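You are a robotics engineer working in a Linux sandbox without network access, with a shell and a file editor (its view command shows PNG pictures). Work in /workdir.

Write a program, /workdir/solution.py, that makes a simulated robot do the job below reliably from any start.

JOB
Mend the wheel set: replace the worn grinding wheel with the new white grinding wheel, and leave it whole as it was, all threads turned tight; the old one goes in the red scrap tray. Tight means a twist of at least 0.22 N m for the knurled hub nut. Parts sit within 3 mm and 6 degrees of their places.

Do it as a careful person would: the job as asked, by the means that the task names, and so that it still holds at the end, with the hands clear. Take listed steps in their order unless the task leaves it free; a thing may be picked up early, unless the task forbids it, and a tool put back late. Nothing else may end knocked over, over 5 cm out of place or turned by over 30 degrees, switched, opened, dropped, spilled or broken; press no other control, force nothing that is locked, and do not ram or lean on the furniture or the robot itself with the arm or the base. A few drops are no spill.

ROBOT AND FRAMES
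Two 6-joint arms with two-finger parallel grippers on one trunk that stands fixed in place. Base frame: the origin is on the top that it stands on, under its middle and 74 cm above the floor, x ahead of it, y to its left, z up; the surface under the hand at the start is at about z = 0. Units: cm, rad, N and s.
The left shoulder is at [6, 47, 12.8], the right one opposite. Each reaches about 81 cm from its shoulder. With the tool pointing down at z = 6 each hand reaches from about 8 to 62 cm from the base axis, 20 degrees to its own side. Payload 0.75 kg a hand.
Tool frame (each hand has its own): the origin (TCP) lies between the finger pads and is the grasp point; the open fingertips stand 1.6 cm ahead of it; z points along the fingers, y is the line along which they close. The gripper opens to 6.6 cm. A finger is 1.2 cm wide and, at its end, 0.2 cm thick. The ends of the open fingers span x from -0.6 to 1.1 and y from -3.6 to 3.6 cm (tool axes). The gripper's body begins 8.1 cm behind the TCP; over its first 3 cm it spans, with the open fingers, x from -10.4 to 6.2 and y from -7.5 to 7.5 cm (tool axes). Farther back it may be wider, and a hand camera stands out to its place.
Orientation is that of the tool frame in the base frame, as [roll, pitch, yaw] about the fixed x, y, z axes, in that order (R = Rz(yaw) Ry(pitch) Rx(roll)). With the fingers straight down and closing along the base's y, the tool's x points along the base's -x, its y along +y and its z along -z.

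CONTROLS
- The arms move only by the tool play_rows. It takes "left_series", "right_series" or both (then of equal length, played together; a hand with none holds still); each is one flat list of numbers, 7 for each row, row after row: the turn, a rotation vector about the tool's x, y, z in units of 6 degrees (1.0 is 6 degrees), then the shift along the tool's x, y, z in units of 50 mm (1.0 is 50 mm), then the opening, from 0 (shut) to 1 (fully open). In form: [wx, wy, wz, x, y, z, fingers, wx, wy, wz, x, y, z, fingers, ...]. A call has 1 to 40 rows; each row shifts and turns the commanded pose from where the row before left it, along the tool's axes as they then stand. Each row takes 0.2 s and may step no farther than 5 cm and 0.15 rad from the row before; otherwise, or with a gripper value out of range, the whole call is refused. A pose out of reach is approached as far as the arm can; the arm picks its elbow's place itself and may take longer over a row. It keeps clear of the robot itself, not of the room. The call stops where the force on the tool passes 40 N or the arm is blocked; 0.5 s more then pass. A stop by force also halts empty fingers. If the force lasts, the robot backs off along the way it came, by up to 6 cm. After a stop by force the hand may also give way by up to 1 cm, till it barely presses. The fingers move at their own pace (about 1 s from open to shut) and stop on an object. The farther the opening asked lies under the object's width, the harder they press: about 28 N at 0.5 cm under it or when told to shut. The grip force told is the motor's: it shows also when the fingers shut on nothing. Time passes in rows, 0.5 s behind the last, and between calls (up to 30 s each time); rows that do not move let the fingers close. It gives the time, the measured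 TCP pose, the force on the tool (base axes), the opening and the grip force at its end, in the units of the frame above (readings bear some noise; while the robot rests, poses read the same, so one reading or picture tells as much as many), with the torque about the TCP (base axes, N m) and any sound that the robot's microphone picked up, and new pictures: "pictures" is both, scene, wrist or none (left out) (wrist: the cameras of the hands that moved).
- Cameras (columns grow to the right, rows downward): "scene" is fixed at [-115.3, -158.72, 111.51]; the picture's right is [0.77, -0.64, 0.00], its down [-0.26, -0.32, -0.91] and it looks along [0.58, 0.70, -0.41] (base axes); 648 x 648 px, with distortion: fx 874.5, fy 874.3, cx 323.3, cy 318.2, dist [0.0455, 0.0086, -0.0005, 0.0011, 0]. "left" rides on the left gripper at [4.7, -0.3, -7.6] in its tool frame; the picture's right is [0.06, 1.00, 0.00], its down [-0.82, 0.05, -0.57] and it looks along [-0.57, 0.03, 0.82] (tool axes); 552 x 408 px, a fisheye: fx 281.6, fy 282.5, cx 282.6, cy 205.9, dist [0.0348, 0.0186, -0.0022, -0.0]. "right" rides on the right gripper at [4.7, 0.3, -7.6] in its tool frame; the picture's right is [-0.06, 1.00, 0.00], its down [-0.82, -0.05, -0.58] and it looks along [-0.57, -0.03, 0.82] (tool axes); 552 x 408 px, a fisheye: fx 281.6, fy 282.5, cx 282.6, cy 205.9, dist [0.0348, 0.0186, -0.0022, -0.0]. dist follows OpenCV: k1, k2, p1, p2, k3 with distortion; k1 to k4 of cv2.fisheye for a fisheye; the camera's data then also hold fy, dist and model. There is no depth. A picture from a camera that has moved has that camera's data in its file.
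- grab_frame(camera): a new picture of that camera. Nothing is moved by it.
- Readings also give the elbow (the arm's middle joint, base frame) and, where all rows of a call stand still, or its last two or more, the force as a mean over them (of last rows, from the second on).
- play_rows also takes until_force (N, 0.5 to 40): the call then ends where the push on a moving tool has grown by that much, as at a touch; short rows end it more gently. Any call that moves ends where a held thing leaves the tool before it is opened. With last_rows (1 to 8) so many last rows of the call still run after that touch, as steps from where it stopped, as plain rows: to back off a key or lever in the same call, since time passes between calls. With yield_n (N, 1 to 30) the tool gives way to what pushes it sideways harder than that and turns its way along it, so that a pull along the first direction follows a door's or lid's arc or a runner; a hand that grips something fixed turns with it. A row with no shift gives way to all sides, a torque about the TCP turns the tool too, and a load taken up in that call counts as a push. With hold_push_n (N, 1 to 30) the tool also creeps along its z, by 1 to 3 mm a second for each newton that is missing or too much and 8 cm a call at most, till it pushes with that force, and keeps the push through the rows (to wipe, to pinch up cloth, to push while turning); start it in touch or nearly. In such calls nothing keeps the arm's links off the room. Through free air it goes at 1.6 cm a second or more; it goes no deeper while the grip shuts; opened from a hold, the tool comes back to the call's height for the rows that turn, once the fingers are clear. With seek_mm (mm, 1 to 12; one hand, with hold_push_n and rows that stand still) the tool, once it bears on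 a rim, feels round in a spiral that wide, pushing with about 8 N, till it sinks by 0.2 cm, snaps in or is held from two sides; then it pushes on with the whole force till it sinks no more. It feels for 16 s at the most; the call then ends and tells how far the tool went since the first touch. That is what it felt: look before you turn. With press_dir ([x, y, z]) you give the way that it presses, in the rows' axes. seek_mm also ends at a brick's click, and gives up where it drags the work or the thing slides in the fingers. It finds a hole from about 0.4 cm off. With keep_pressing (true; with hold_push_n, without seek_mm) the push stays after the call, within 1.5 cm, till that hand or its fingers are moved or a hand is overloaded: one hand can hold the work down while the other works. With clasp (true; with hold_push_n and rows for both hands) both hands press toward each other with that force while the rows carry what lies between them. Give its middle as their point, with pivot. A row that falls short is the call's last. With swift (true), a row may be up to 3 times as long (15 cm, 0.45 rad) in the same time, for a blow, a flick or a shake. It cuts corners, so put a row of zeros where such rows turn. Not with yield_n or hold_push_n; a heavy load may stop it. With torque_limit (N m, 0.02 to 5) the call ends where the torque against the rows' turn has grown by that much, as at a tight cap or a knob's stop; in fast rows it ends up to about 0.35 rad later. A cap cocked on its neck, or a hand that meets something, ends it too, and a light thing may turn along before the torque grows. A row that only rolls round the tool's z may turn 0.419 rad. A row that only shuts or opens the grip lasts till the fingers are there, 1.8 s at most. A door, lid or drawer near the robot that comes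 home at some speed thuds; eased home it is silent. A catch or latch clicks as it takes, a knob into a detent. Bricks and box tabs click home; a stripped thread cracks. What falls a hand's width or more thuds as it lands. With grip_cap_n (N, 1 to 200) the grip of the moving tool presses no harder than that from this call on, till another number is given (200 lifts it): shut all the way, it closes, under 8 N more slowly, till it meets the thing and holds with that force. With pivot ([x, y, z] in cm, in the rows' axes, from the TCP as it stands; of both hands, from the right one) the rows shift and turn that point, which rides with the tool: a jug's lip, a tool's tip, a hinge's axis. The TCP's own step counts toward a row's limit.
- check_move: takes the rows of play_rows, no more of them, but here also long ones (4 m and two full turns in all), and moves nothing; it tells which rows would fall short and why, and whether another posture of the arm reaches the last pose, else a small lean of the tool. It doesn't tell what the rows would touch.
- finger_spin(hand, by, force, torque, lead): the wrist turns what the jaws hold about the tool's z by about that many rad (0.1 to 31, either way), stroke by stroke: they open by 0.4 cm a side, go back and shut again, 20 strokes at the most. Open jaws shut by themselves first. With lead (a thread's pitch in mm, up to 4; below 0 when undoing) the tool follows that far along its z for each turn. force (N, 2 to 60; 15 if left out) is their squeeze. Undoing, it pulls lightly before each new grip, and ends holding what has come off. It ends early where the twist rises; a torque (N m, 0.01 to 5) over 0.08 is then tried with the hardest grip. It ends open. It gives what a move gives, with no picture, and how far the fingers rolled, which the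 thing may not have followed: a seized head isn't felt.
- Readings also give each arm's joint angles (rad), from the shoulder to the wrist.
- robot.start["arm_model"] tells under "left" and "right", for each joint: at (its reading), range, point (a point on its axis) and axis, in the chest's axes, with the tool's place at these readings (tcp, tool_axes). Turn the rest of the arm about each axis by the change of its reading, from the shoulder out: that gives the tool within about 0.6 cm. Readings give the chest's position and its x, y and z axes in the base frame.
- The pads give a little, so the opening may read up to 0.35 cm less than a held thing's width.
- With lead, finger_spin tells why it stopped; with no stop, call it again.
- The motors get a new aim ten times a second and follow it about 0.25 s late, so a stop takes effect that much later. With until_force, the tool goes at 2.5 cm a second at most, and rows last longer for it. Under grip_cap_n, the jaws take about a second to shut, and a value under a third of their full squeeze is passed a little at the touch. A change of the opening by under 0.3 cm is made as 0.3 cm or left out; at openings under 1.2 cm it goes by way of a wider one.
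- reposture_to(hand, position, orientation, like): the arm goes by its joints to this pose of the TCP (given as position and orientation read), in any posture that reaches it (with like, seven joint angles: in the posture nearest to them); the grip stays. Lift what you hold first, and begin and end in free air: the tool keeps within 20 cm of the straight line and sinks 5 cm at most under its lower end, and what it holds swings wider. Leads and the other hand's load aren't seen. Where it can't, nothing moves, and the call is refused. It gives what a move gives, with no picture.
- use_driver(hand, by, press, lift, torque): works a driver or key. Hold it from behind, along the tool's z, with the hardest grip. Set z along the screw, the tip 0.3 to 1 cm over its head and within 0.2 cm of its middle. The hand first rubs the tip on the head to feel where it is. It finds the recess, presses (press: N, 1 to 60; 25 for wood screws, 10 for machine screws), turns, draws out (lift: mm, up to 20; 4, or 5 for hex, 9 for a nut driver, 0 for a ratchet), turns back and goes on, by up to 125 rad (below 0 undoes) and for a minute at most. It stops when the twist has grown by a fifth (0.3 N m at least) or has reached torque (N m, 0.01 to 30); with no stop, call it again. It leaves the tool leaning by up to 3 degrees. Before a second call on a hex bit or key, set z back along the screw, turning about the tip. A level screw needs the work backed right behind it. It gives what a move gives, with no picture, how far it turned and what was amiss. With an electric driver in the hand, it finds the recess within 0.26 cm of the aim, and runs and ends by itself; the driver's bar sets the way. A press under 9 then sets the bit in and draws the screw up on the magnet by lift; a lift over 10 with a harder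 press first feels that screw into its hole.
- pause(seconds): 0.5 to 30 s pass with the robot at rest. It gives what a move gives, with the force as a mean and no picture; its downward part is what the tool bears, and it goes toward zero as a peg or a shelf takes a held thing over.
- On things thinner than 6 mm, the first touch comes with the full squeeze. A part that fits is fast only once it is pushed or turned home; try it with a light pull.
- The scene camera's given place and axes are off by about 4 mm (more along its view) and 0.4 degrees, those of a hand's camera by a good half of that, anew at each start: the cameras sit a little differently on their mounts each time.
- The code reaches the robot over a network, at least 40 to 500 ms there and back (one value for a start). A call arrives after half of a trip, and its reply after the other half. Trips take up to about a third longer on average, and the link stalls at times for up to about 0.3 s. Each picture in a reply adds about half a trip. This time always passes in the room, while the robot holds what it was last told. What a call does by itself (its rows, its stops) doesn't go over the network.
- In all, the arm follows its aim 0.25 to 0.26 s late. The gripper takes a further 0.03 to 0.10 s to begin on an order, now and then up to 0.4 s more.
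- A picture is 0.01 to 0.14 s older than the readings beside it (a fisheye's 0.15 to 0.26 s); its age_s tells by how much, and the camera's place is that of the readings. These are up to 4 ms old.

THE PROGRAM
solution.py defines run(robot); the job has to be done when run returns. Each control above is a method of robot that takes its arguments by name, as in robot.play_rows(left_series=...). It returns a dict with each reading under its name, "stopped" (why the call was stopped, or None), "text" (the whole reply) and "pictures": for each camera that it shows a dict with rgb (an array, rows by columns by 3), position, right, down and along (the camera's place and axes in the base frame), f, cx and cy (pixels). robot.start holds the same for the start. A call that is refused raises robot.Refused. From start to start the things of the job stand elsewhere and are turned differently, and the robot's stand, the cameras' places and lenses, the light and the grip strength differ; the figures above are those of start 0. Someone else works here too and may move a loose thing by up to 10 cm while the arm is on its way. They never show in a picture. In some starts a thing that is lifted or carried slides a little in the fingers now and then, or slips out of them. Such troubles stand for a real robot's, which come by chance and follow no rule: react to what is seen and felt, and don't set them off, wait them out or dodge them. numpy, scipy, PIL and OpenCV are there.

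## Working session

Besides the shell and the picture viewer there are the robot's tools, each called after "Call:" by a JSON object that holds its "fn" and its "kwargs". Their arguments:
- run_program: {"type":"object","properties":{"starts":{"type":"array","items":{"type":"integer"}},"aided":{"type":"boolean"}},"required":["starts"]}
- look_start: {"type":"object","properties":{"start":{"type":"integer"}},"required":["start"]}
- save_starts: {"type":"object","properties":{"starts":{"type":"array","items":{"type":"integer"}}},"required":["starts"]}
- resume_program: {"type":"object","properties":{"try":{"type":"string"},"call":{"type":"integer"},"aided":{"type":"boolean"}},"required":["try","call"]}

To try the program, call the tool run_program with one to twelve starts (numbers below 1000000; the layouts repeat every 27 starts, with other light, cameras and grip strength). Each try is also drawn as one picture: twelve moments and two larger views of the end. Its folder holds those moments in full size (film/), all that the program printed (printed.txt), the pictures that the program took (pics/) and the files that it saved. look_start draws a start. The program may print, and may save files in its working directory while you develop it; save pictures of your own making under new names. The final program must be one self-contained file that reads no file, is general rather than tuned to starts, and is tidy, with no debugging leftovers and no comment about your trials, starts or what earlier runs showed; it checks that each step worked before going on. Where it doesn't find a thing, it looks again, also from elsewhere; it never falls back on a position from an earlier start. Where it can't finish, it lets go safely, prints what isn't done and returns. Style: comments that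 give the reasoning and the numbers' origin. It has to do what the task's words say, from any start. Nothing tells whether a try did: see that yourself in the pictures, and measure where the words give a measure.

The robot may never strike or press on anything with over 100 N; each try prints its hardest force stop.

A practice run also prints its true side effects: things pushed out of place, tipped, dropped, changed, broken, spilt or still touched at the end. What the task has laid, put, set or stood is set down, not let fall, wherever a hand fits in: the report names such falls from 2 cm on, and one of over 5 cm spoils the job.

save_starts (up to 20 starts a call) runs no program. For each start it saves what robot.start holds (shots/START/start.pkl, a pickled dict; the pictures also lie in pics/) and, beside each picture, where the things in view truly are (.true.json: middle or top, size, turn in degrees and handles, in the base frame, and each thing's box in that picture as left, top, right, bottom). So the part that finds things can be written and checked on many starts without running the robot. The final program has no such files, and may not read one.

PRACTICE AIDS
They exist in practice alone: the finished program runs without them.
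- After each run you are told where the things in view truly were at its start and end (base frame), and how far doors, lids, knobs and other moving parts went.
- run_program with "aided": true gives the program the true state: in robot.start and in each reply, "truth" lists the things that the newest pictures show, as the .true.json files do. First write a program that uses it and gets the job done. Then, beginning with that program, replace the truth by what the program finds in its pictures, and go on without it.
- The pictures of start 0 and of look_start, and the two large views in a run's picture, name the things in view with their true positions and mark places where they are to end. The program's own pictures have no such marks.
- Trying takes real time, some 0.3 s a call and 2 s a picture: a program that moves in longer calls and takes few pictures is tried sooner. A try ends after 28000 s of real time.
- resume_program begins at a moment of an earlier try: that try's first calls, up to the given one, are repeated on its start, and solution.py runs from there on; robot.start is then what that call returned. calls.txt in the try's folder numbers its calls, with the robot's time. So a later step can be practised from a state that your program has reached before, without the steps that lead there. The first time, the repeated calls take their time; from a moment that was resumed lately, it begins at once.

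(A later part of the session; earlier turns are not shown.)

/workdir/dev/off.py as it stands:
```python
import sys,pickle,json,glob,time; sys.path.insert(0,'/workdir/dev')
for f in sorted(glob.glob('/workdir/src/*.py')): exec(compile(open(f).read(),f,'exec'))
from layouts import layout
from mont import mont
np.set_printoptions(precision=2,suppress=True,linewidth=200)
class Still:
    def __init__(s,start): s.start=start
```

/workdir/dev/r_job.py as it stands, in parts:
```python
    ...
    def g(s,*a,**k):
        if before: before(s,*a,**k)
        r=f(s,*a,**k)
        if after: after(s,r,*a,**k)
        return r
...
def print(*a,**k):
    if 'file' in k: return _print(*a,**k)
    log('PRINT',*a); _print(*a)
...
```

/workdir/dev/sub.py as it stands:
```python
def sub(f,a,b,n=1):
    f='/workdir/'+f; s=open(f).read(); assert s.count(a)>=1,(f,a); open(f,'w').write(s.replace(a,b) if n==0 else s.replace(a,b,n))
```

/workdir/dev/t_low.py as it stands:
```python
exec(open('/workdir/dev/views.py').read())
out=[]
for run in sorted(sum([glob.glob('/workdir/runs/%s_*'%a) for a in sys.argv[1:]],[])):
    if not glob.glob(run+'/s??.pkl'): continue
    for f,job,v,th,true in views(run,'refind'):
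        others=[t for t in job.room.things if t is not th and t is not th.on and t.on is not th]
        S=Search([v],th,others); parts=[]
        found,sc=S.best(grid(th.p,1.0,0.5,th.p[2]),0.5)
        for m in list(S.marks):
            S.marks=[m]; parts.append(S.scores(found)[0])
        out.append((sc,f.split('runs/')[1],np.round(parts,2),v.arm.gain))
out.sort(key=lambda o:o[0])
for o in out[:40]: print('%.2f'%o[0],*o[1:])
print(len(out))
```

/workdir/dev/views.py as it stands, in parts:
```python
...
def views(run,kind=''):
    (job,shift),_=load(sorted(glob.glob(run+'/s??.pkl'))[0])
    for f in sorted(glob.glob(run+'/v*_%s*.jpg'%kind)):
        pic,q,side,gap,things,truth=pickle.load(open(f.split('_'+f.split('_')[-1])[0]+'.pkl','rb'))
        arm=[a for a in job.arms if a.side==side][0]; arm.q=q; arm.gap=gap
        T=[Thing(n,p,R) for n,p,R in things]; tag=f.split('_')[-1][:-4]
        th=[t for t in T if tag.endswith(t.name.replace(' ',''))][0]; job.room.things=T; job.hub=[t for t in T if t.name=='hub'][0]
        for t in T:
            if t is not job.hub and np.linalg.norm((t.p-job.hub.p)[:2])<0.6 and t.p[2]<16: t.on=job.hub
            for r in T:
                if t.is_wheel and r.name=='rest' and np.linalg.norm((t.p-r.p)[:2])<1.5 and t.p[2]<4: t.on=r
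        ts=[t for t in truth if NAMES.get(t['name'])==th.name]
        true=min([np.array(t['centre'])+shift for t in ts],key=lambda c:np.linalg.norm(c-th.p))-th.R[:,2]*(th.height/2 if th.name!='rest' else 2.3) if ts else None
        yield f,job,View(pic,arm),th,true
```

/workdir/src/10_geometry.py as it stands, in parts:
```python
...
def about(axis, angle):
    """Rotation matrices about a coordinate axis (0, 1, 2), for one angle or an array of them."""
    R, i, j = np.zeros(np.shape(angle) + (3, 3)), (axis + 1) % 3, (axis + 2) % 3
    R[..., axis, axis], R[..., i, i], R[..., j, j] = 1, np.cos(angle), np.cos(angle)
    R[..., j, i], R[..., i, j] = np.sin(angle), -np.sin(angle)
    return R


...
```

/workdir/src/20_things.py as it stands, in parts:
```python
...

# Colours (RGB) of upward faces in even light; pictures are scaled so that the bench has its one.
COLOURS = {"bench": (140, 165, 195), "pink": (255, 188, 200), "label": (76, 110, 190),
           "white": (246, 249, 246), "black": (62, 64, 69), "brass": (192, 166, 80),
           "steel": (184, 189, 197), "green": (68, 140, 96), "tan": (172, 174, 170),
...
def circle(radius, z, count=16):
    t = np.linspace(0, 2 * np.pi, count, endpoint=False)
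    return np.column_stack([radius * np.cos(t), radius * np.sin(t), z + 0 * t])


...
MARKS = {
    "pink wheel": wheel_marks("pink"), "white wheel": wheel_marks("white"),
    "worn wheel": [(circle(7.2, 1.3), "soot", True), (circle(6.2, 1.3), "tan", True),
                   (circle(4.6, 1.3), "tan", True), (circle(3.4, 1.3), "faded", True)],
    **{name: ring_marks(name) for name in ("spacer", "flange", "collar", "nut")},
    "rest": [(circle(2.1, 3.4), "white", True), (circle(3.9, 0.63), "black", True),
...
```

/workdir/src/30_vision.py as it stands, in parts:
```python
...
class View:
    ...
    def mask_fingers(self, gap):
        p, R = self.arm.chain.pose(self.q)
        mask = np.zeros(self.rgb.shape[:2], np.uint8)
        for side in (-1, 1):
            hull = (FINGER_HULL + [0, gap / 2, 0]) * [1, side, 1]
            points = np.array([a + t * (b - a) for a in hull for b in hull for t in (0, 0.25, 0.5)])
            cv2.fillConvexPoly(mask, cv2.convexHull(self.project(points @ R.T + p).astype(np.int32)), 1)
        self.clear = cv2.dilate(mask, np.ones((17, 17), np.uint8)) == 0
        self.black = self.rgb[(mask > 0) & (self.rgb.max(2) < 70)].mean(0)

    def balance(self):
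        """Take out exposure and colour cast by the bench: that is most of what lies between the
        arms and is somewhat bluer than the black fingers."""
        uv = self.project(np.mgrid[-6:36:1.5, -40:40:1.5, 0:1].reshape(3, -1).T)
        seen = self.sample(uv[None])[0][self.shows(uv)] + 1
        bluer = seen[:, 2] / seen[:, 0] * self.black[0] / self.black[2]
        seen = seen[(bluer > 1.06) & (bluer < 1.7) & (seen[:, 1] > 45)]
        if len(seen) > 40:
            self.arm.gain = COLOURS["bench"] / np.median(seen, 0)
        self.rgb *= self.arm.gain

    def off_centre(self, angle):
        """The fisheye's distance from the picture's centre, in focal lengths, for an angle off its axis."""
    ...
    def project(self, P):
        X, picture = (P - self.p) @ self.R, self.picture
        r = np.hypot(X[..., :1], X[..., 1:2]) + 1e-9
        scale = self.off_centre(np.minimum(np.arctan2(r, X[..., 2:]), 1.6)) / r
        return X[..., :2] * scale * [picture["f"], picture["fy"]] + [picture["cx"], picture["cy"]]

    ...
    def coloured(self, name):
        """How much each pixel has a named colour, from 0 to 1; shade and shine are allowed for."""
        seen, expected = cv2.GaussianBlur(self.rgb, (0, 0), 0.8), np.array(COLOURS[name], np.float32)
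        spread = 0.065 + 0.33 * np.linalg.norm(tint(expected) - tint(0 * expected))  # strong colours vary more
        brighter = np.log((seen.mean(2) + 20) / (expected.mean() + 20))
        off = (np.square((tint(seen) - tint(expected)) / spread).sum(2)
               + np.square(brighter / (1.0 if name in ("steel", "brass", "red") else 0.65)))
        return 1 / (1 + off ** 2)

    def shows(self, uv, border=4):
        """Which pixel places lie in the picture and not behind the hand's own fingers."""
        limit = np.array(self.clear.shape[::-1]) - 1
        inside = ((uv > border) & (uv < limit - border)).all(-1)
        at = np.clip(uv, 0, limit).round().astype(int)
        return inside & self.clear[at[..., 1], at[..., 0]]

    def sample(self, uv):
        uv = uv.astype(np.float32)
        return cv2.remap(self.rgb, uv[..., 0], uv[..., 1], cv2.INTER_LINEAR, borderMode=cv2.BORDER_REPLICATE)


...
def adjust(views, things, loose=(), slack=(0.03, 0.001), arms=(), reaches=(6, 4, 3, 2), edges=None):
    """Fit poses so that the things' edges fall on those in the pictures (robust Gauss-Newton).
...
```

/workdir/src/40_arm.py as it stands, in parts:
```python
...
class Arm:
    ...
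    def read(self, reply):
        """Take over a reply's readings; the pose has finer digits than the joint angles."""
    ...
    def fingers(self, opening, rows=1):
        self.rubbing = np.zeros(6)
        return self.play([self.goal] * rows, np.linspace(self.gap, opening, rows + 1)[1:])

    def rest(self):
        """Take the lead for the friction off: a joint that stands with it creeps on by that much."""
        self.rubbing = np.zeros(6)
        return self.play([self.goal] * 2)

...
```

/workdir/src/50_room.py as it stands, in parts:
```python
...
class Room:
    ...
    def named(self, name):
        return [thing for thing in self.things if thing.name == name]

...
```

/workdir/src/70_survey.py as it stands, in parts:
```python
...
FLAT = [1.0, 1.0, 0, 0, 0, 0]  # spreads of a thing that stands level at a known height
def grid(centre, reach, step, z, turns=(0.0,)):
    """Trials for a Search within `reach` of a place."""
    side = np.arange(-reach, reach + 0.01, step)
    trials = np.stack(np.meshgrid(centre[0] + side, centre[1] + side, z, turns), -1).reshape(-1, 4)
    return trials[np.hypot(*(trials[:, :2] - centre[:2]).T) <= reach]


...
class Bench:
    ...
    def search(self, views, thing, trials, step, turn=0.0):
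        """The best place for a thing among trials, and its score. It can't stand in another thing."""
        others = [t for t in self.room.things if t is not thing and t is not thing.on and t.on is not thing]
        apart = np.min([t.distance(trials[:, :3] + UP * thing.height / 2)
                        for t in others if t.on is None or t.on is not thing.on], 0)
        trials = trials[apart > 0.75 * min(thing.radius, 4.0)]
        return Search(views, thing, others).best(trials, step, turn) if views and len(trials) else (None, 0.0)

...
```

```bash
cd /workdir; export OMP_NUM_THREADS=1 OPENBLAS_NUM_THREADS=1; python3 - <<'E'
s=open('/workdir/dev/views.py').read()
s=s.replace("th=[t for t in T if tag.endswith(t.name.replace(' ',''))][0];","th=min([t for t in T if tag.endswith(t.name.replace(' ',''))],key=lambda t:np.linalg.norm(t.p-job.rest.p));")
s=s.replace("t.on=r\n","t.on=r\n                if t.is_wheel and r.name=='tray' and np.linalg.norm((t.p-r.p)[:2])<6 and t.p[2]<2: t.on=r\n")
open('/workdir/dev/views.py','w').write(s)
E
time python3 dev/t_low.py 031 032
```

```text
0.00 032_start22/v12_refindspacer.jpg [0. 0. 0.] [1.31 1.35 1.33]
0.05 032_start22/v10_refindspacer.jpg [0.03 0.04 0.11] [1.42 1.49 1.49]
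0.43 032_start12/v23_refindpinkwheel.jpg [0.43 0.14 0.66 0.91] [0.8  0.85 0.92]
0.58 032_start12/v21_refindpinkwheel.jpg [0.38 0.39 0.85 0.9 ] [0.97 1.03 1.06]
0.59 032_start22/v14_refindspacer.jpg [0.48 0.51 0.79] [1.41 1.43 1.45]
0.61 032_start12/v27_refindpinkwheel.jpg [0.45 0.47 0.78 0.87] [0.89 0.94 1.01]
0.65 032_start5/v21_refindpinkwheel.jpg [0.44 0.51 0.89 0.89] [0.84 0.93 1.  ]
0.66 032_start22/v11_refindspacer.jpg [0.56 0.69 0.74] [1.45 1.42 1.44]
0.66 031_start19/v08_refindrest.jpg [0.76 0.6  0.64] [1.22 1.2  1.21]
0.66 032_start5/v17_refindwhitewheel.jpg [0.47 0.61 0.76 0.89] [0.92 1.08 1.2 ]
0.67 032_start22/v17_refindspacer.jpg [0.54 0.62 0.89] [1.22 1.24 1.26]
0.68 032_start12/v33_refindcollar.jpg [0.63 0.52 0.94] [0.93 0.95 1.01]
0.68 031_start7/v21_refindtray.jpg [0.66 0.69] [0.99 1.07 1.1 ]
0.68 032_start13/v22_refindspacer.jpg [0.64 0.53 0.93] [1.3  1.39 1.49]
0.69 032_start22/v16_refindspacer.jpg [0.59 0.64 0.85] [1.37 1.38 1.38]
0.69 031_start4/v20_refindspacer.jpg [0.65 0.55 0.92] [1.17 1.18 1.27]
0.70 032_start12/v22_refindpinkwheel.jpg [0.52 0.54 0.89 0.94] [0.89 0.93 1.  ]
0.71 031_start19/v26_refindspacer.jpg [0.65 0.58 0.92] [1.19 1.29 1.37]
0.71 032_start5/v20_refindspacer.jpg [0.68 0.57 0.93] [0.89 0.95 1.01]
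0.73 032_start17/v20_refindspacer.jpg [0.71 0.58 0.93] [1.29 1.32 1.37]
0.74 031_start7/v28_refindspacer.jpg [0.69 0.65 0.92] [0.89 0.95 0.97]
0.75 032_start12/v20_refindspacer.jpg [0.72 0.62 0.92] [0.81 0.85 0.91]
0.75 031_start3/v20_refindspacer.jpg [0.72 0.62 0.93] [1.31 1.34 1.45]
0.75 032_start14/v20_refindspacer.jpg [0.73 0.61 0.93] [1.06 1.13 1.21]
0.75 032_start23/v20_refindspacer.jpg [0.69 0.65 0.94] [1.43 1.47 1.52]
0.75 032_start12/v25_refindpinkwheel.jpg [0.6  0.68 0.9  0.84] [0.95 0.99 1.05]
0.75 031_start26/v20_refindspacer.jpg [0.73 0.62 0.93] [1.19 1.25 1.3 ]
0.75 032_start22/v15_refindspacer.jpg [0.7  0.71 0.85] [1.43 1.44 1.45]
0.75 032_start16/v20_refindspacer.jpg [0.71 0.63 0.93] [1.06 1.13 1.17]
0.75 032_start14/v08_refindrest.jpg [0.94 0.64 0.7 ] [1.34 1.47 1.6 ]
0.76 032_start22/v19_refindspacer.jpg [0.72 0.87 0.66] [1.24 1.22 1.25]
0.76 031_start10/v20_refindspacer.jpg [0.75 0.62 0.94] [1.2  1.24 1.33]
0.76 032_start18/v20_refindspacer.jpg [0.74 0.63 0.93] [1.08 1.15 1.21]
0.76 032_start11/v10_refindspacer.jpg [0.74 0.68 0.89] [1.31 1.32 1.36]
0.77 031_start1/v20_refindspacer.jpg [0.76 0.64 0.94] [1.62 1.63 1.63]
0.77 031_start15/v20_refindspacer.jpg [0.75 0.64 0.93] [1.43 1.45 1.52]
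0.77 031_start3/v08_refindrest.jpg [1.   0.65 0.7 ] [1.42 1.44 1.55]
0.77 032_start22/v33_refindspacer.jpg [0.76 0.65 0.94] [1.28 1.27 1.27]
0.77 032_start21/v20_refindspacer.jpg [0.76 0.65 0.93] [1.18 1.18 1.23]
0.77 031_start0/v20_refindspacer.jpg [0.74 0.66 0.94] [1.13 1.15 1.17]
503
real	0m56.929s
user	0m53.860s
sys	0m2.731s
```

```bash
cd /workdir; cat dev/mont.py; python3 dev/mont.py 3 0.8 runs/032_start12/v23_*.jpg runs/032_start12/v21_*.jpg runs/032_start12/v27_*.jpg runs/032_start5/v21_*.jpg runs/032_start5/v17_*.jpg runs/032_start12/v33_*.jpg
```

```text
import sys,cv2,numpy as np
def mont(files,cols,out='/tmp/m.png',scale=1.0):
    ims=[cv2.imread(f) if isinstance(f,str) else f for f in files]
    ims=[cv2.resize(i,None,fx=scale,fy=scale,interpolation=cv2.INTER_AREA if scale<1 else cv2.INTER_CUBIC) for i in ims]
    h=max(i.shape[0] for i in ims); w=max(i.shape[1] for i in ims)
    rows=(len(ims)+cols-1)//cols; M=np.zeros((rows*h,cols*w,3),np.uint8)
    for k,i in enumerate(ims):
        if isinstance(files[k],str): cv2.putText(i,files[k].split('/')[-1][:-4],(4,14),0,0.5,(0,255,255),1)
        M[k//cols*h:k//cols*h+i.shape[0],k%cols*w:k%cols*w+i.shape[1]]=i
    cv2.imwrite(out,M)
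if __name__=='__main__': mont(sys.argv[3:],int(sys.argv[1]),scale=float(sys.argv[2]))
```

View /tmp/m.png

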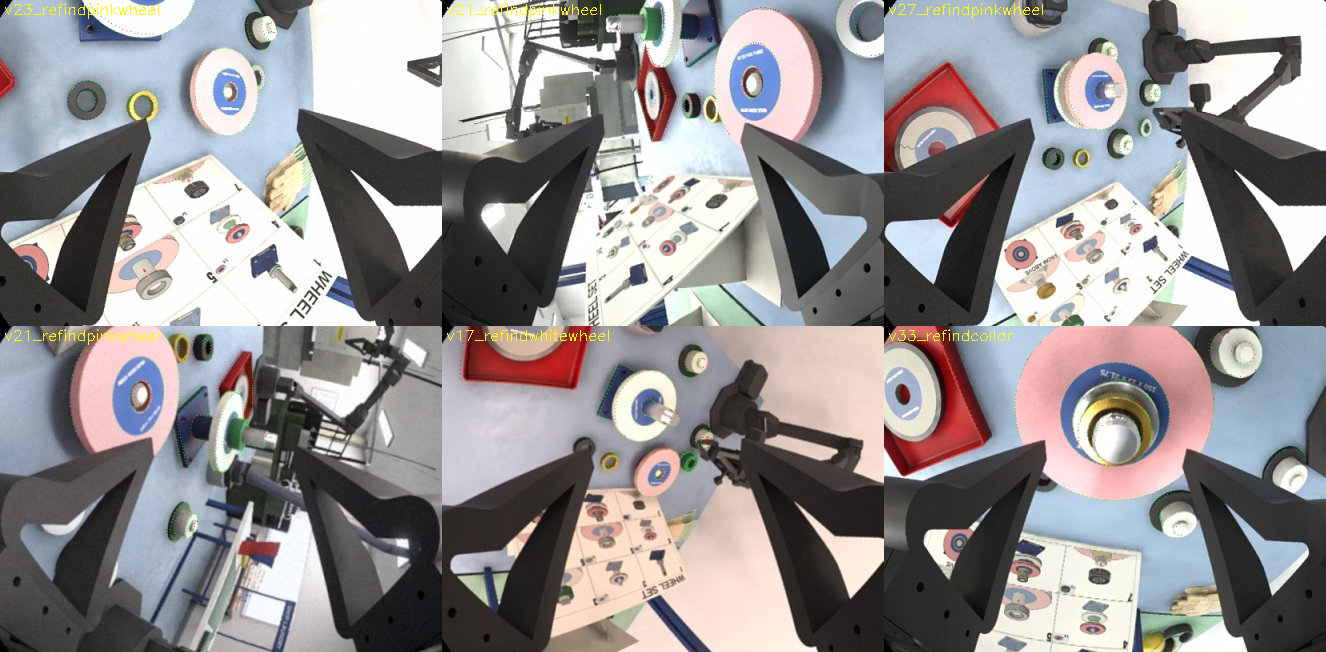

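```bash
cd /workdir; export OMP_NUM_THREADS=1 OPENBLAS_NUM_THREADS=1; cat > dev/t_clip.py <<'E'
exec(open('/workdir/dev/views.py').read())
out=[]
for run in sorted(sum([glob.glob('/workdir/runs/%s_*'%a) for a in sys.argv[1:]],[])):
    if not glob.glob(run+'/s??.pkl'): continue
    for kind,col in (('refindpink','pink'),('refindwhite','white')):
      for f,job,v,th,true in views(run,kind):
        P=th.p+circle(5.8,1.3,32); uv=v.project(P); ok=v.shows(uv)
        if ok.sum()<8: continue
        c=np.median(v.sample(uv[None])[0][ok],0); g=v.arm.gain
        out.append((col,g[0],f.split('runs/')[1][:18],c.round(),(c/g).round(),g.copy()))
out.sort(key=lambda o:o[:2])
for c in ('pink','white'):
  o_=[o for o in out if o[0]==c]
  for o in o_[:16]+o_[16::6]: print(o[0],*o[2:])
E
time python3 dev/t_clip.py 031 032
```

```text
pink 032_start12/v23_re [203. 208. 223.] [255. 244. 243.] [0.8  0.85 0.92]
pink 031_start15/v21_re [184. 145. 164.] [226. 164. 165.] [0.81 0.88 0.99]
pink 032_start5/v21_ref [214. 197. 214.] [253. 212. 214.] [0.84 0.93 1.  ]
pink 031_start4/v21_ref [219. 184. 202.] [255. 194. 189.] [0.86 0.95 1.07]
pink 031_start7/v29_ref [223. 189. 204.] [255. 197. 206.] [0.87 0.96 0.99]
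pink 032_start13/v23_re [218. 180. 195.] [248. 183. 180.] [0.88 0.99 1.09]
pink 032_start12/v27_re [226. 213. 226.] [255. 226. 224.] [0.89 0.94 1.01]
pink 032_start12/v22_re [226. 206. 222.] [255. 221. 223.] [0.89 0.93 1.  ]
pink 032_start23/v21_re [235. 189. 202.] [255. 188. 183.] [0.92 1.   1.1 ]
pink 032_start14/v21_re [240. 197. 212.] [255. 189. 187.] [0.94 1.05 1.13]
pink 032_start12/v25_re [241. 215. 230.] [255. 219. 220.] [0.95 0.99 1.05]
pink 031_start26/v21_re [245. 192. 209.] [254. 183. 189.] [0.96 1.05 1.11]
pink 032_start12/v21_re [247. 237. 247.] [255. 231. 232.] [0.97 1.03 1.06]
pink 032_start5/v23_ref [250. 208. 221.] [255. 180. 173.] [0.98 1.16 1.28]
pink 032_start5/v09_ref [254. 209. 222.] [255. 179. 172.] [1.   1.17 1.29]
pink 032_start16/v21_re [253. 206. 219.] [252. 190. 196.] [1.   1.08 1.12]
pink 032_start18/v23_re [255. 202. 212.] [254. 189. 193.] [1.01 1.07 1.1 ]
pink 032_start20/v21_re [247. 186. 200.] [228. 155. 157.] [1.09 1.2  1.27]
pink 031_start19/v09_re [277. 200. 211.] [235. 172. 181.] [1.18 1.16 1.17]
pink 032_start14/v09_re [275. 205. 215.] [224. 152. 147.] [1.23 1.35 1.47]
pink 032_start21/v09_re [270. 197. 207.] [214. 155. 160.] [1.26 1.27 1.29]
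pink 031_start8/v09_ref [286. 208. 218.] [219. 153. 154.] [1.31 1.36 1.42]
pink 031_start15/v09_re [280. 203. 212.] [208. 150. 153.] [1.35 1.35 1.39]
pink 032_start13/v25_re [276. 206. 216.] [199. 138. 137.] [1.39 1.49 1.58]
pink 031_start3/v22_ref [301. 221. 237.] [211. 142. 136.] [1.42 1.56 1.74]
pink 032_start22/v09_re [292. 211. 224.] [193. 141. 148.] [1.51 1.49 1.51]
white 032_start5/v15_ref [210. 227. 241.] [254. 255. 254.] [0.82 0.89 0.95]
white 032_start12/v15_re [220. 234. 251.] [255. 255. 254.] [0.86 0.92 0.99]
white 031_start8/v21_ref [230. 243. 250.] [253. 238. 219.] [0.91 1.02 1.14]
white 032_start5/v17_ref [235. 274. 281.] [255. 253. 234.] [0.92 1.08 1.2 ]
white 031_start7/v23_ref [235. 251. 256.] [255. 249. 245.] [0.92 1.01 1.04]
white 032_start12/v17_re [246. 261. 280.] [254. 254. 253.] [0.97 1.03 1.11]
white 032_start16/v15_re [249. 260. 267.] [252. 251. 247.] [0.99 1.04 1.08]
white 032_start13/v17_re [237. 260. 265.] [239. 228. 215.] [0.99 1.14 1.23]
white 031_start0/v15_ref [254. 272. 277.] [254. 250. 244.] [1.   1.09 1.14]
white 031_start8/v15_ref [242. 247. 249.] [241. 226. 208.] [1.   1.09 1.2 ]
white 032_start14/v15_re [261. 273. 274.] [255. 247. 231.] [1.03 1.11 1.19]
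white 031_start15/v15_re [253. 256. 257.] [242. 242. 228.] [1.05 1.05 1.13]
white 031_start8/v16_ref [267. 274. 274.] [253. 239. 219.] [1.06 1.15 1.25]
white 031_start8/v18_ref [236. 241. 241.] [224. 210. 193.] [1.06 1.15 1.25]
white 031_start4/v15_ref [265. 271. 277.] [246. 235. 218.] [1.08 1.15 1.27]
white 032_start16/v17_re [274. 266. 268.] [254. 255. 255.] [1.08 1.04 1.05]
white 032_start23/v15_re [255. 276. 279.] [232. 228. 210.] [1.1  1.21 1.33]
white 031_start8/v19_ref [269. 274. 274.] [230. 217. 198.] [1.17 1.27 1.38]
white 032_start21/v15_re [281. 292. 290.] [233. 232. 224.] [1.2  1.26 1.3 ]
white 031_start8/v20_ref [280. 282. 279.] [220. 213. 201.] [1.27 1.32 1.39]
white 031_start8/v17_ref [280. 282. 279.] [211. 205. 193.] [1.33 1.38 1.45]
white 031_start2/v15_ref [272. 278. 269.] [192. 186. 168.] [1.42 1.49 1.6 ]
white 031_start2/v16_ref [281. 287. 288.] [181. 175. 158.] [1.55 1.64 1.82]
real	0m3.147s
user	0m2.926s
sys	0m0.095s
```

```bash
cd /workdir; export OMP_NUM_THREADS=1 OPENBLAS_NUM_THREADS=1; cat > /tmp/e.py <<'E'
exec(open('/workdir/dev/sub.py').read())
sub('src/20_things.py','''# Colours (RGB) of upward faces in even light; pictures are scaled so that the bench has its one.
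COLOURS = {"bench": (140, 165, 195), "pink": (255, 188, 200), "label": (76, 110, 190),
           "white": (246, 249, 246),''','''# Colours (RGB) of upward faces in even light, on a scale where the bench has the first one.
COLOURS = {"bench": (140, 165, 195), "pink": (270, 198, 210), "label": (76, 110, 190),
           "white": (262, 267, 266),''')
sub('src/30_vision.py','''        self.black = self.rgb[(mask > 0) & (self.rgb.max(2) < 70)].mean(0)
''','''        fingers = self.rgb[mask > 0]
        self.black = fingers[fingers.max(1) <= max(70, np.percentile(fingers.max(1), 20))].mean(0) + 1e-3
''')
sub('src/30_vision.py','''        self.rgb *= self.arm.gain
''','''        self.rgb *= self.arm.gain
        self.brightest = 255 * self.arm.gain  # where the camera clips
''')
sub('src/30_vision.py','''        seen, expected = cv2.GaussianBlur(self.rgb, (0, 0), 0.8), np.array(COLOURS[name], np.float32)
''','''        seen = cv2.GaussianBlur(self.rgb, (0, 0), 0.8)
        expected = np.minimum(COLOURS[name], self.brightest).astype(np.float32)
''')
E
python3 /tmp/e.py; python3 dev/t_low.py 031 032 | head -24; cat dev/t_surv.py; ls runs/032_start22/v*.jpg | head -30
```

```text
0.00 032_start22/v12_refindspacer.jpg [0. 0. 0.] [1.31 1.35 1.33]
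0.05 032_start22/v10_refindspacer.jpg [0.03 0.04 0.11] [1.42 1.49 1.49]
0.59 032_start22/v14_refindspacer.jpg [0.48 0.51 0.79] [1.41 1.43 1.45]
0.64 031_start19/v08_refindrest.jpg [0.69 0.6  0.64] [1.22 1.2  1.21]
0.66 032_start22/v11_refindspacer.jpg [0.56 0.69 0.74] [1.45 1.42 1.44]
0.67 031_start15/v21_refindpinkwheel.jpg [0.57 0.45 0.88 0.91] [0.81 0.88 0.99]
0.67 032_start22/v17_refindspacer.jpg [0.54 0.62 0.89] [1.22 1.24 1.26]
0.68 032_start12/v33_refindcollar.jpg [0.63 0.52 0.94] [0.93 0.95 1.01]
0.68 031_start7/v21_refindtray.jpg [0.66 0.69] [0.99 1.07 1.1 ]
0.68 032_start13/v22_refindspacer.jpg [0.64 0.53 0.93] [1.3  1.39 1.49]
0.69 032_start22/v16_refindspacer.jpg [0.59 0.64 0.85] [1.37 1.38 1.38]
0.69 031_start4/v20_refindspacer.jpg [0.65 0.55 0.92] [1.17 1.18 1.27]
0.71 031_start19/v26_refindspacer.jpg [0.65 0.58 0.92] [1.19 1.29 1.37]
0.71 032_start5/v20_refindspacer.jpg [0.68 0.57 0.93] [0.89 0.95 1.01]
0.73 032_start17/v20_refindspacer.jpg [0.71 0.58 0.93] [1.29 1.32 1.37]
0.74 032_start12/v21_refindpinkwheel.jpg [0.63 0.63 0.84 0.89] [0.97 1.03 1.06]
0.74 032_start14/v08_refindrest.jpg [0.88 0.64 0.7 ] [1.34 1.47 1.6 ]
0.74 031_start7/v28_refindspacer.jpg [0.69 0.65 0.92] [0.89 0.95 0.97]
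0.75 032_start12/v20_refindspacer.jpg [0.72 0.62 0.92] [0.81 0.85 0.91]
0.75 031_start3/v20_refindspacer.jpg [0.72 0.62 0.93] [1.31 1.34 1.45]
0.75 032_start14/v20_refindspacer.jpg [0.73 0.61 0.93] [1.06 1.13 1.21]
0.75 032_start23/v20_refindspacer.jpg [0.69 0.65 0.94] [1.43 1.47 1.52]
0.75 031_start26/v20_refindspacer.jpg [0.73 0.62 0.93] [1.19 1.25 1.3 ]
0.75 032_start22/v15_refindspacer.jpg [0.7  0.71 0.85] [1.43 1.44 1.45]
exec(open('/workdir/dev/off.py').read()); exec(open('/workdir/dev/mock.py').read())
for s in map(int,sys.argv[1:]):
    t=time.time(); r=Mock(s); r.things[-1].pieces=[block(.1,21,0,31,'paper')]; b=Bench(r); b.survey(); print(s,'calls',r.n,'robot t',r.t,'cpu',time.time()-t)
    for x in b.room.things[2:]: print('  ',x.name,x.p)
    for v in b.views: print(v.arm.side,v.q,v.p)
    mont([v.picture['rgb'][:,:,::-1]*v.clear[...,None] for v in b.views],4,scale=.6)
runs/032_start22/v01_gripnut.jpg
runs/032_start22/v02_refindnut.jpg
runs/032_start22/v03_gripcollar.jpg
runs/032_start22/v04_refindcollar.jpg
runs/032_start22/v05_gripflange.jpg
runs/032_start22/v06_refindflange.jpg
runs/032_start22/v07_grippinkwheel.jpg
runs/032_start22/v08_refindrest.jpg
runs/032_start22/v09_refindpinkwheel.jpg
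runs/032_start22/v10_refindspacer.jpg
runs/032_start22/v11_refindspacer.jpg
runs/032_start22/v12_refindspacer.jpg
runs/032_start22/v13_refindspacer.jpg
runs/032_start22/v14_refindspacer.jpg
runs/032_start22/v15_refindspacer.jpg
runs/032_start22/v16_refindspacer.jpg
runs/032_start22/v17_refindspacer.jpg
runs/032_start22/v18_refindspacer.jpg
runs/032_start22/v19_refindspacer.jpg
runs/032_start22/v20_refindspacer.jpg
runs/032_start22/v21_refindspacer.jpg
runs/032_start22/v22_refindspacer.jpg
runs/032_start22/v23_gripspacer.jpg
runs/032_start22/v24_refindspacer.jpg
runs/032_start22/v25_gripwornwheel.jpg
runs/032_start22/v26_refindtray.jpg
runs/032_start22/v27_refindwornwheel.jpg
runs/032_start22/v28_refindwhitewheel.jpg
runs/032_start22/v29_gripwhitewheel.jpg
runs/032_start22/v30_refindwhitewheel.jpg
```

```bash
cd /workdir; export OMP_NUM_THREADS=1 OPENBLAS_NUM_THREADS=1; cat > /tmp/e.py <<'E'
exec(open('/workdir/dev/sub.py').read())
sub('src/30_vision.py','''        self.brightest = 255 * self.arm.gain  # where the camera clips
''','')
sub('src/30_vision.py','''        seen = cv2.GaussianBlur(self.rgb, (0, 0), 0.8)
        expected = np.minimum(COLOURS[name], self.brightest).astype(np.float32)
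''','''        expected = np.array(COLOURS[name], np.float32)
        # A channel that the camera has clipped may well have been as bright as expected.
        seen = np.where(self.picture["rgb"] > 248, np.maximum(self.rgb, expected), self.rgb)
        seen = cv2.GaussianBlur(seen, (0, 0), 0.8)
''')
E
python3 /tmp/e.py; python3 dev/t_low.py 031 032 > /tmp/o; head -14 /tmp/o; grep wheel /tmp/o;  python3 dev/mont.py 4 0.62 runs/032_start22/v1[0-9]_*.jpg runs/032_start22/v2[01]_*.jpg
```

```text
0.00 032_start22/v12_refindspacer.jpg [0. 0. 0.] [1.31 1.35 1.33]
0.05 032_start22/v10_refindspacer.jpg [0.03 0.04 0.11] [1.42 1.49 1.49]
0.59 032_start22/v14_refindspacer.jpg [0.48 0.51 0.79] [1.41 1.43 1.45]
0.64 031_start19/v08_refindrest.jpg [0.69 0.6  0.64] [1.22 1.2  1.21]
0.66 032_start22/v11_refindspacer.jpg [0.56 0.69 0.74] [1.45 1.42 1.44]
0.67 032_start22/v17_refindspacer.jpg [0.54 0.62 0.89] [1.22 1.24 1.26]
0.68 032_start12/v33_refindcollar.jpg [0.63 0.52 0.94] [0.93 0.95 1.01]
0.68 031_start7/v21_refindtray.jpg [0.66 0.69] [0.99 1.07 1.1 ]
0.68 032_start13/v22_refindspacer.jpg [0.64 0.53 0.93] [1.3  1.39 1.49]
0.69 032_start22/v16_refindspacer.jpg [0.59 0.64 0.85] [1.37 1.38 1.38]
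0.69 031_start4/v20_refindspacer.jpg [0.65 0.55 0.92] [1.17 1.18 1.27]
0.71 031_start19/v26_refindspacer.jpg [0.65 0.58 0.92] [1.19 1.29 1.37]
0.71 032_start5/v20_refindspacer.jpg [0.68 0.57 0.93] [0.89 0.95 1.01]
0.73 032_start17/v20_refindspacer.jpg [0.71 0.58 0.93] [1.29 1.32 1.37]
```

View /tmp/m.png

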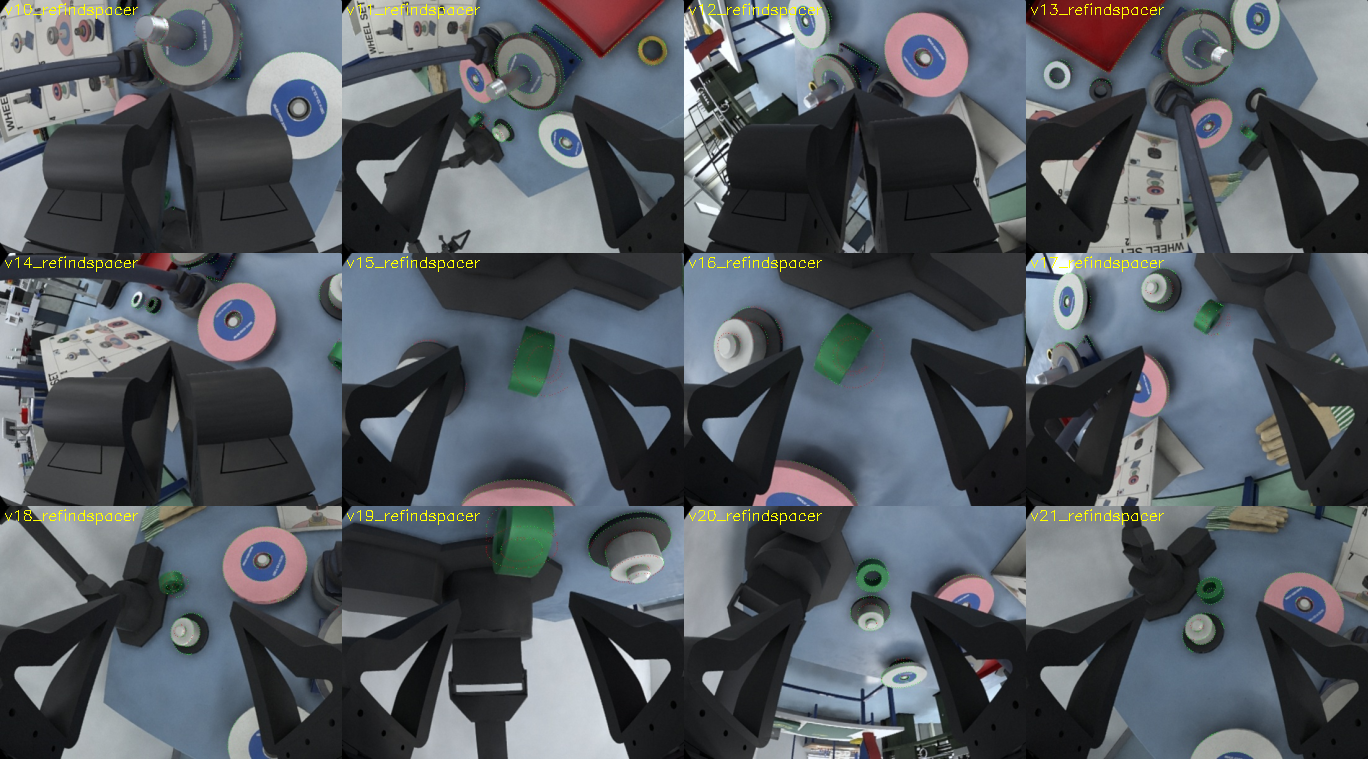

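```bash
cd /workdir; export OMP_NUM_THREADS=1 OPENBLAS_NUM_THREADS=1; cat > dev/t_rim.py <<'E'
exec(open('/workdir/dev/views.py').read())
V=list(views('/workdir/runs/032_start22','refindspacer'))
name=lambda f:int(f.split('/v')[-1][:2])
for ids in ((10,11,12,13,14),(11,13),(15,),(16,),(17,18),(19,),(20,21),(22,)):
    sel=[x for x in V if name(x[0]) in ids]; job=sel[-1][1]; vs_=[x[2] for x in sel]; ring=job.room.named('spacer')[0]
    ring.on=None; ring.R=np.eye(3); t=time.time()
    found,score=job.search(vs_,ring,grid(np.array([1,-33.]),5,0.5,0),0.5)
    print(ids,'flat',found,'%.2f'%score)
    ring.p=found[:3].copy(); e=adjust(vs_,job.room.things,[([ring],FLAT)],reaches=(12,8,5,3,2)); i=job.room.things.index(ring)
    w=np.concatenate([x.weight[x.thing==i] for x in e]); print('     edges',ring.p,'%.2f'%w.mean(),len(w))
    ring.R=about(1,np.pi/2)
    f2,s2=job.search(vs_,ring,grid(found,4,0.6,ring.radius,np.arange(0,6.28,0.4)),0.6,0.4)
    ring.p,ring.R=f2[:3].copy(),about(2,f2[3])@ring.R
    print('   standing',ring.p+ring.R[:,2]*1.25,'%.2f %.2f'%(f2[3]%np.pi,s2))
    e=adjust(vs_,job.room.things,[([ring],FLAT[:5]+[0.3])],reaches=(12,8,5,3,2))
    w=np.concatenate([x.weight[x.thing==i] for x in e]); print('     edges',ring.p+ring.R[:,2]*1.25,'%.2f'%(np.arctan2(ring.R[1,2],ring.R[0,2])%np.pi),'%.2f'%w.mean(),len(w),'t %.1f'%(time.time()-t))
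E
python3 dev/t_rim.py; grep SHIFT runs/032_start22/log.txt
```

```text
(10, 11, 12, 13, 14) flat [  1.87 -32.97   0.     0.  ] 0.74
     edges [  2.36 -33.14   0.  ] 0.15 77
   standing [  2.21 -34.45   2.9 ] 2.88 0.88
     edges [  1.   -33.04   2.9 ] 3.06 0.42 74 t 2.4
(11, 13) flat [  1.94 -32.99   0.     0.  ] 0.71
     edges [  2.11 -34.56   0.  ] 0.15 48
   standing [  2.15 -34.26   2.9 ] 2.94 0.89
     edges [  0.87 -33.09   2.9 ] 3.03 0.48 45 t 1.1
(15,) flat [ -0.36 -32.81   0.     0.  ] 0.75
     edges [ -0.45 -32.98   0.  ] 0.04 103
   standing [ -1.42 -32.51   2.9 ] 3.04 0.93
     edges [ -1.27 -32.73   2.9 ] 3.06 0.05 129 t 0.4
(16,) flat [  2.62 -32.55   0.     0.  ] 0.74
     edges [  2.58 -32.93  -0.  ] 0.07 136
   standing [  2.48 -31.8    2.9 ] 0.44 0.88
     edges [  2.33 -32.21   2.9 ] 0.42 0.06 140 t 0.4
(17, 18) flat [  0.33 -33.75   0.     0.  ] 0.74
     edges [  0.43 -34.13   0.  ] 0.10 139
   standing [ -0.74 -33.4    2.9 ] 3.11 0.82
     edges [  0.1  -33.75   2.9 ] 3.06 0.10 99 t 0.9
(19,) flat [  2.64 -35.71   0.     0.  ] 0.76
     edges [  2.62 -35.52   0.  ] 0.03 155
   standing [ -0.68 -34.42   2.9 ] 0.50 0.93
     edges [ -0.25 -34.26   2.9 ] 0.56 0.04 73 t 0.4
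(20, 21) flat [  2.86 -33.16   0.     0.  ] 0.93
     edges [  2.79 -33.09  -0.  ] 0.34 153
   standing [  3.58 -31.94   2.9 ] 0.90 0.84
     edges [  3.72 -31.95   2.9 ] 0.90 0.13 157 t 0.8
(22,) flat [  2.68 -33.     0.     0.  ] 0.96
     edges [  2.77 -33.1   -0.  ] 0.31 152
   standing [  0.31 -34.8    2.9 ] 0.60 0.83
     edges [  0.14 -34.72   2.9 ] 0.63 0.02 97 t 0.4
#57 99s SHIFT [ 0.38  0.04 -0.  ] cpu 26.733935247
```

```bash
cd /workdir; export OMP_NUM_THREADS=1 OPENBLAS_NUM_THREADS=1; cat > dev/t_rim.py <<'E'
exec(open('/workdir/dev/views.py').read())
V=list(views('/workdir/runs/032_start22','refindspacer'))
name=lambda f:int(f.split('/v')[-1][:2])
old=MARKS['spacer']; r,top=2.9,2.5
new=[(circle(r-0.3,z),'green',True) for z in (0.25,top-0.25)]+[(circle(r+0.5,z),'green',False) for z in (-0.5,top+0.5)]
for ids in ((10,11,12,13,14),(11,13),(15,),(16,),(17,18),(19,),(20,21),(22,)):
    sel=[x for x in V if name(x[0]) in ids]; job=sel[-1][1]; vs_=[x[2] for x in sel]; ring=job.room.named('spacer')[0]
    ring.on=None; ring.R=np.eye(3); t=time.time(); MARKS['spacer']=old
    found,score=job.search(vs_,ring,grid(np.array([1,-33.]),5,0.5,0),0.5)
    MARKS['spacer']=new
    print(ids,'flat',found,'%.2f'%score,'new %.2f'%job.search(vs_,ring,grid(np.array([1,-33.]),5,0.5,0),0.5)[1])
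    ring.p=found[:3].copy(); e=adjust(vs_,job.room.things,[([ring],FLAT)],reaches=(12,8,5,3,2)); i=job.room.things.index(ring)
    w=np.concatenate([x.weight[x.thing==i] for x in e]); print('     edges',ring.p,'%.2f'%w.mean(),len(w))
    ring.R=about(1,np.pi/2)
    f2,s2=job.search(vs_,ring,grid(found,5,0.6,ring.radius,np.arange(0,3.1,0.3)),0.6,0.3)
    ring.p,ring.R=f2[:3].copy(),about(2,f2[3])@ring.R
    print('   standing',ring.p+ring.R[:,2]*1.25,'%.2f %.2f'%(f2[3]%np.pi,s2))
    e=adjust(vs_,job.room.things,[([ring],FLAT[:5]+[0.3])],reaches=(12,8,5,3,2))
    w=np.concatenate([x.weight[x.thing==i] for x in e]); print('     edges',ring.p+ring.R[:,2]*1.25,'%.2f'%(np.arctan2(ring.R[1,2],ring.R[0,2])%np.pi),'%.2f'%w.mean(),len(w),'t %.1f'%(time.time()-t))
E
python3 dev/t_rim.py
```

```text
(10, 11, 12, 13, 14) flat [  1.87 -32.97   0.     0.  ] 0.74 new 0.63
     edges [  2.36 -33.14   0.  ] 0.15 77
   standing [  0.81 -33.28   2.9 ] 2.98 0.80
     edges [  0.98 -33.03   2.9 ] 3.05 0.43 76 t 2.9
(11, 13) flat [  2.03 -32.94   0.     0.  ] 0.70 new 0.62
     edges [  2.11 -34.56   0.  ] 0.15 48
   standing [  0.78 -33.32   2.9 ] 2.98 0.81
     edges [  0.87 -33.01   2.9 ] 3.03 0.49 45 t 1.3
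(15,) flat [ -0.36 -32.81   0.     0.  ] 0.75 new 0.70
     edges [ -0.45 -32.98   0.  ] 0.04 103
   standing [  1.06 -32.73   2.9 ] 3.09 0.84
     edges [  1.03 -32.91   2.9 ] 3.06 0.48 96 t 0.5
(16,) flat [  2.62 -32.55   0.     0.  ] 0.74 new 0.68
     edges [  2.58 -32.93  -0.  ] 0.07 136
   standing [  1.09 -33.13   2.9 ] 2.99 0.81
     edges [  1.   -32.92   2.9 ] 3.05 0.38 106 t 0.5
(17, 18) flat [  0.33 -33.75   0.     0.  ] 0.74 new 0.63
     edges [  0.43 -34.13   0.  ] 0.10 139
   standing [  0.94 -33.89   2.9 ] 0.39 0.75
     edges [  0.84 -34.     2.9 ] 0.43 0.41 132 t 1.0
(19,) flat [  2.64 -35.71   0.     0.  ] 0.76 new 0.71
     edges [  2.62 -35.52   0.  ] 0.03 155
   standing [  0.24 -33.09   2.9 ] 0.76 0.77
     edges [ -0.1  -32.76   2.9 ] 0.68 0.09 68 t 0.5
(20, 21) flat [  2.86 -33.16   0.     0.  ] 0.93 new 0.73
     edges [  2.79 -33.09  -0.  ] 0.34 153
   standing [  2.61 -33.37   2.9 ] 0.87 0.70
     edges [  2.36 -33.56   2.9 ] 0.91 0.10 161 t 1.0
(22,) flat [  2.68 -33.     0.     0.  ] 0.96 new 0.79
     edges [  2.77 -33.1   -0.  ] 0.31 152
   standing [  3.36 -33.5    2.9 ] 2.40 0.68
     edges [  3.39 -33.46   2.9 ] 2.46 0.04 96 t 0.5
```

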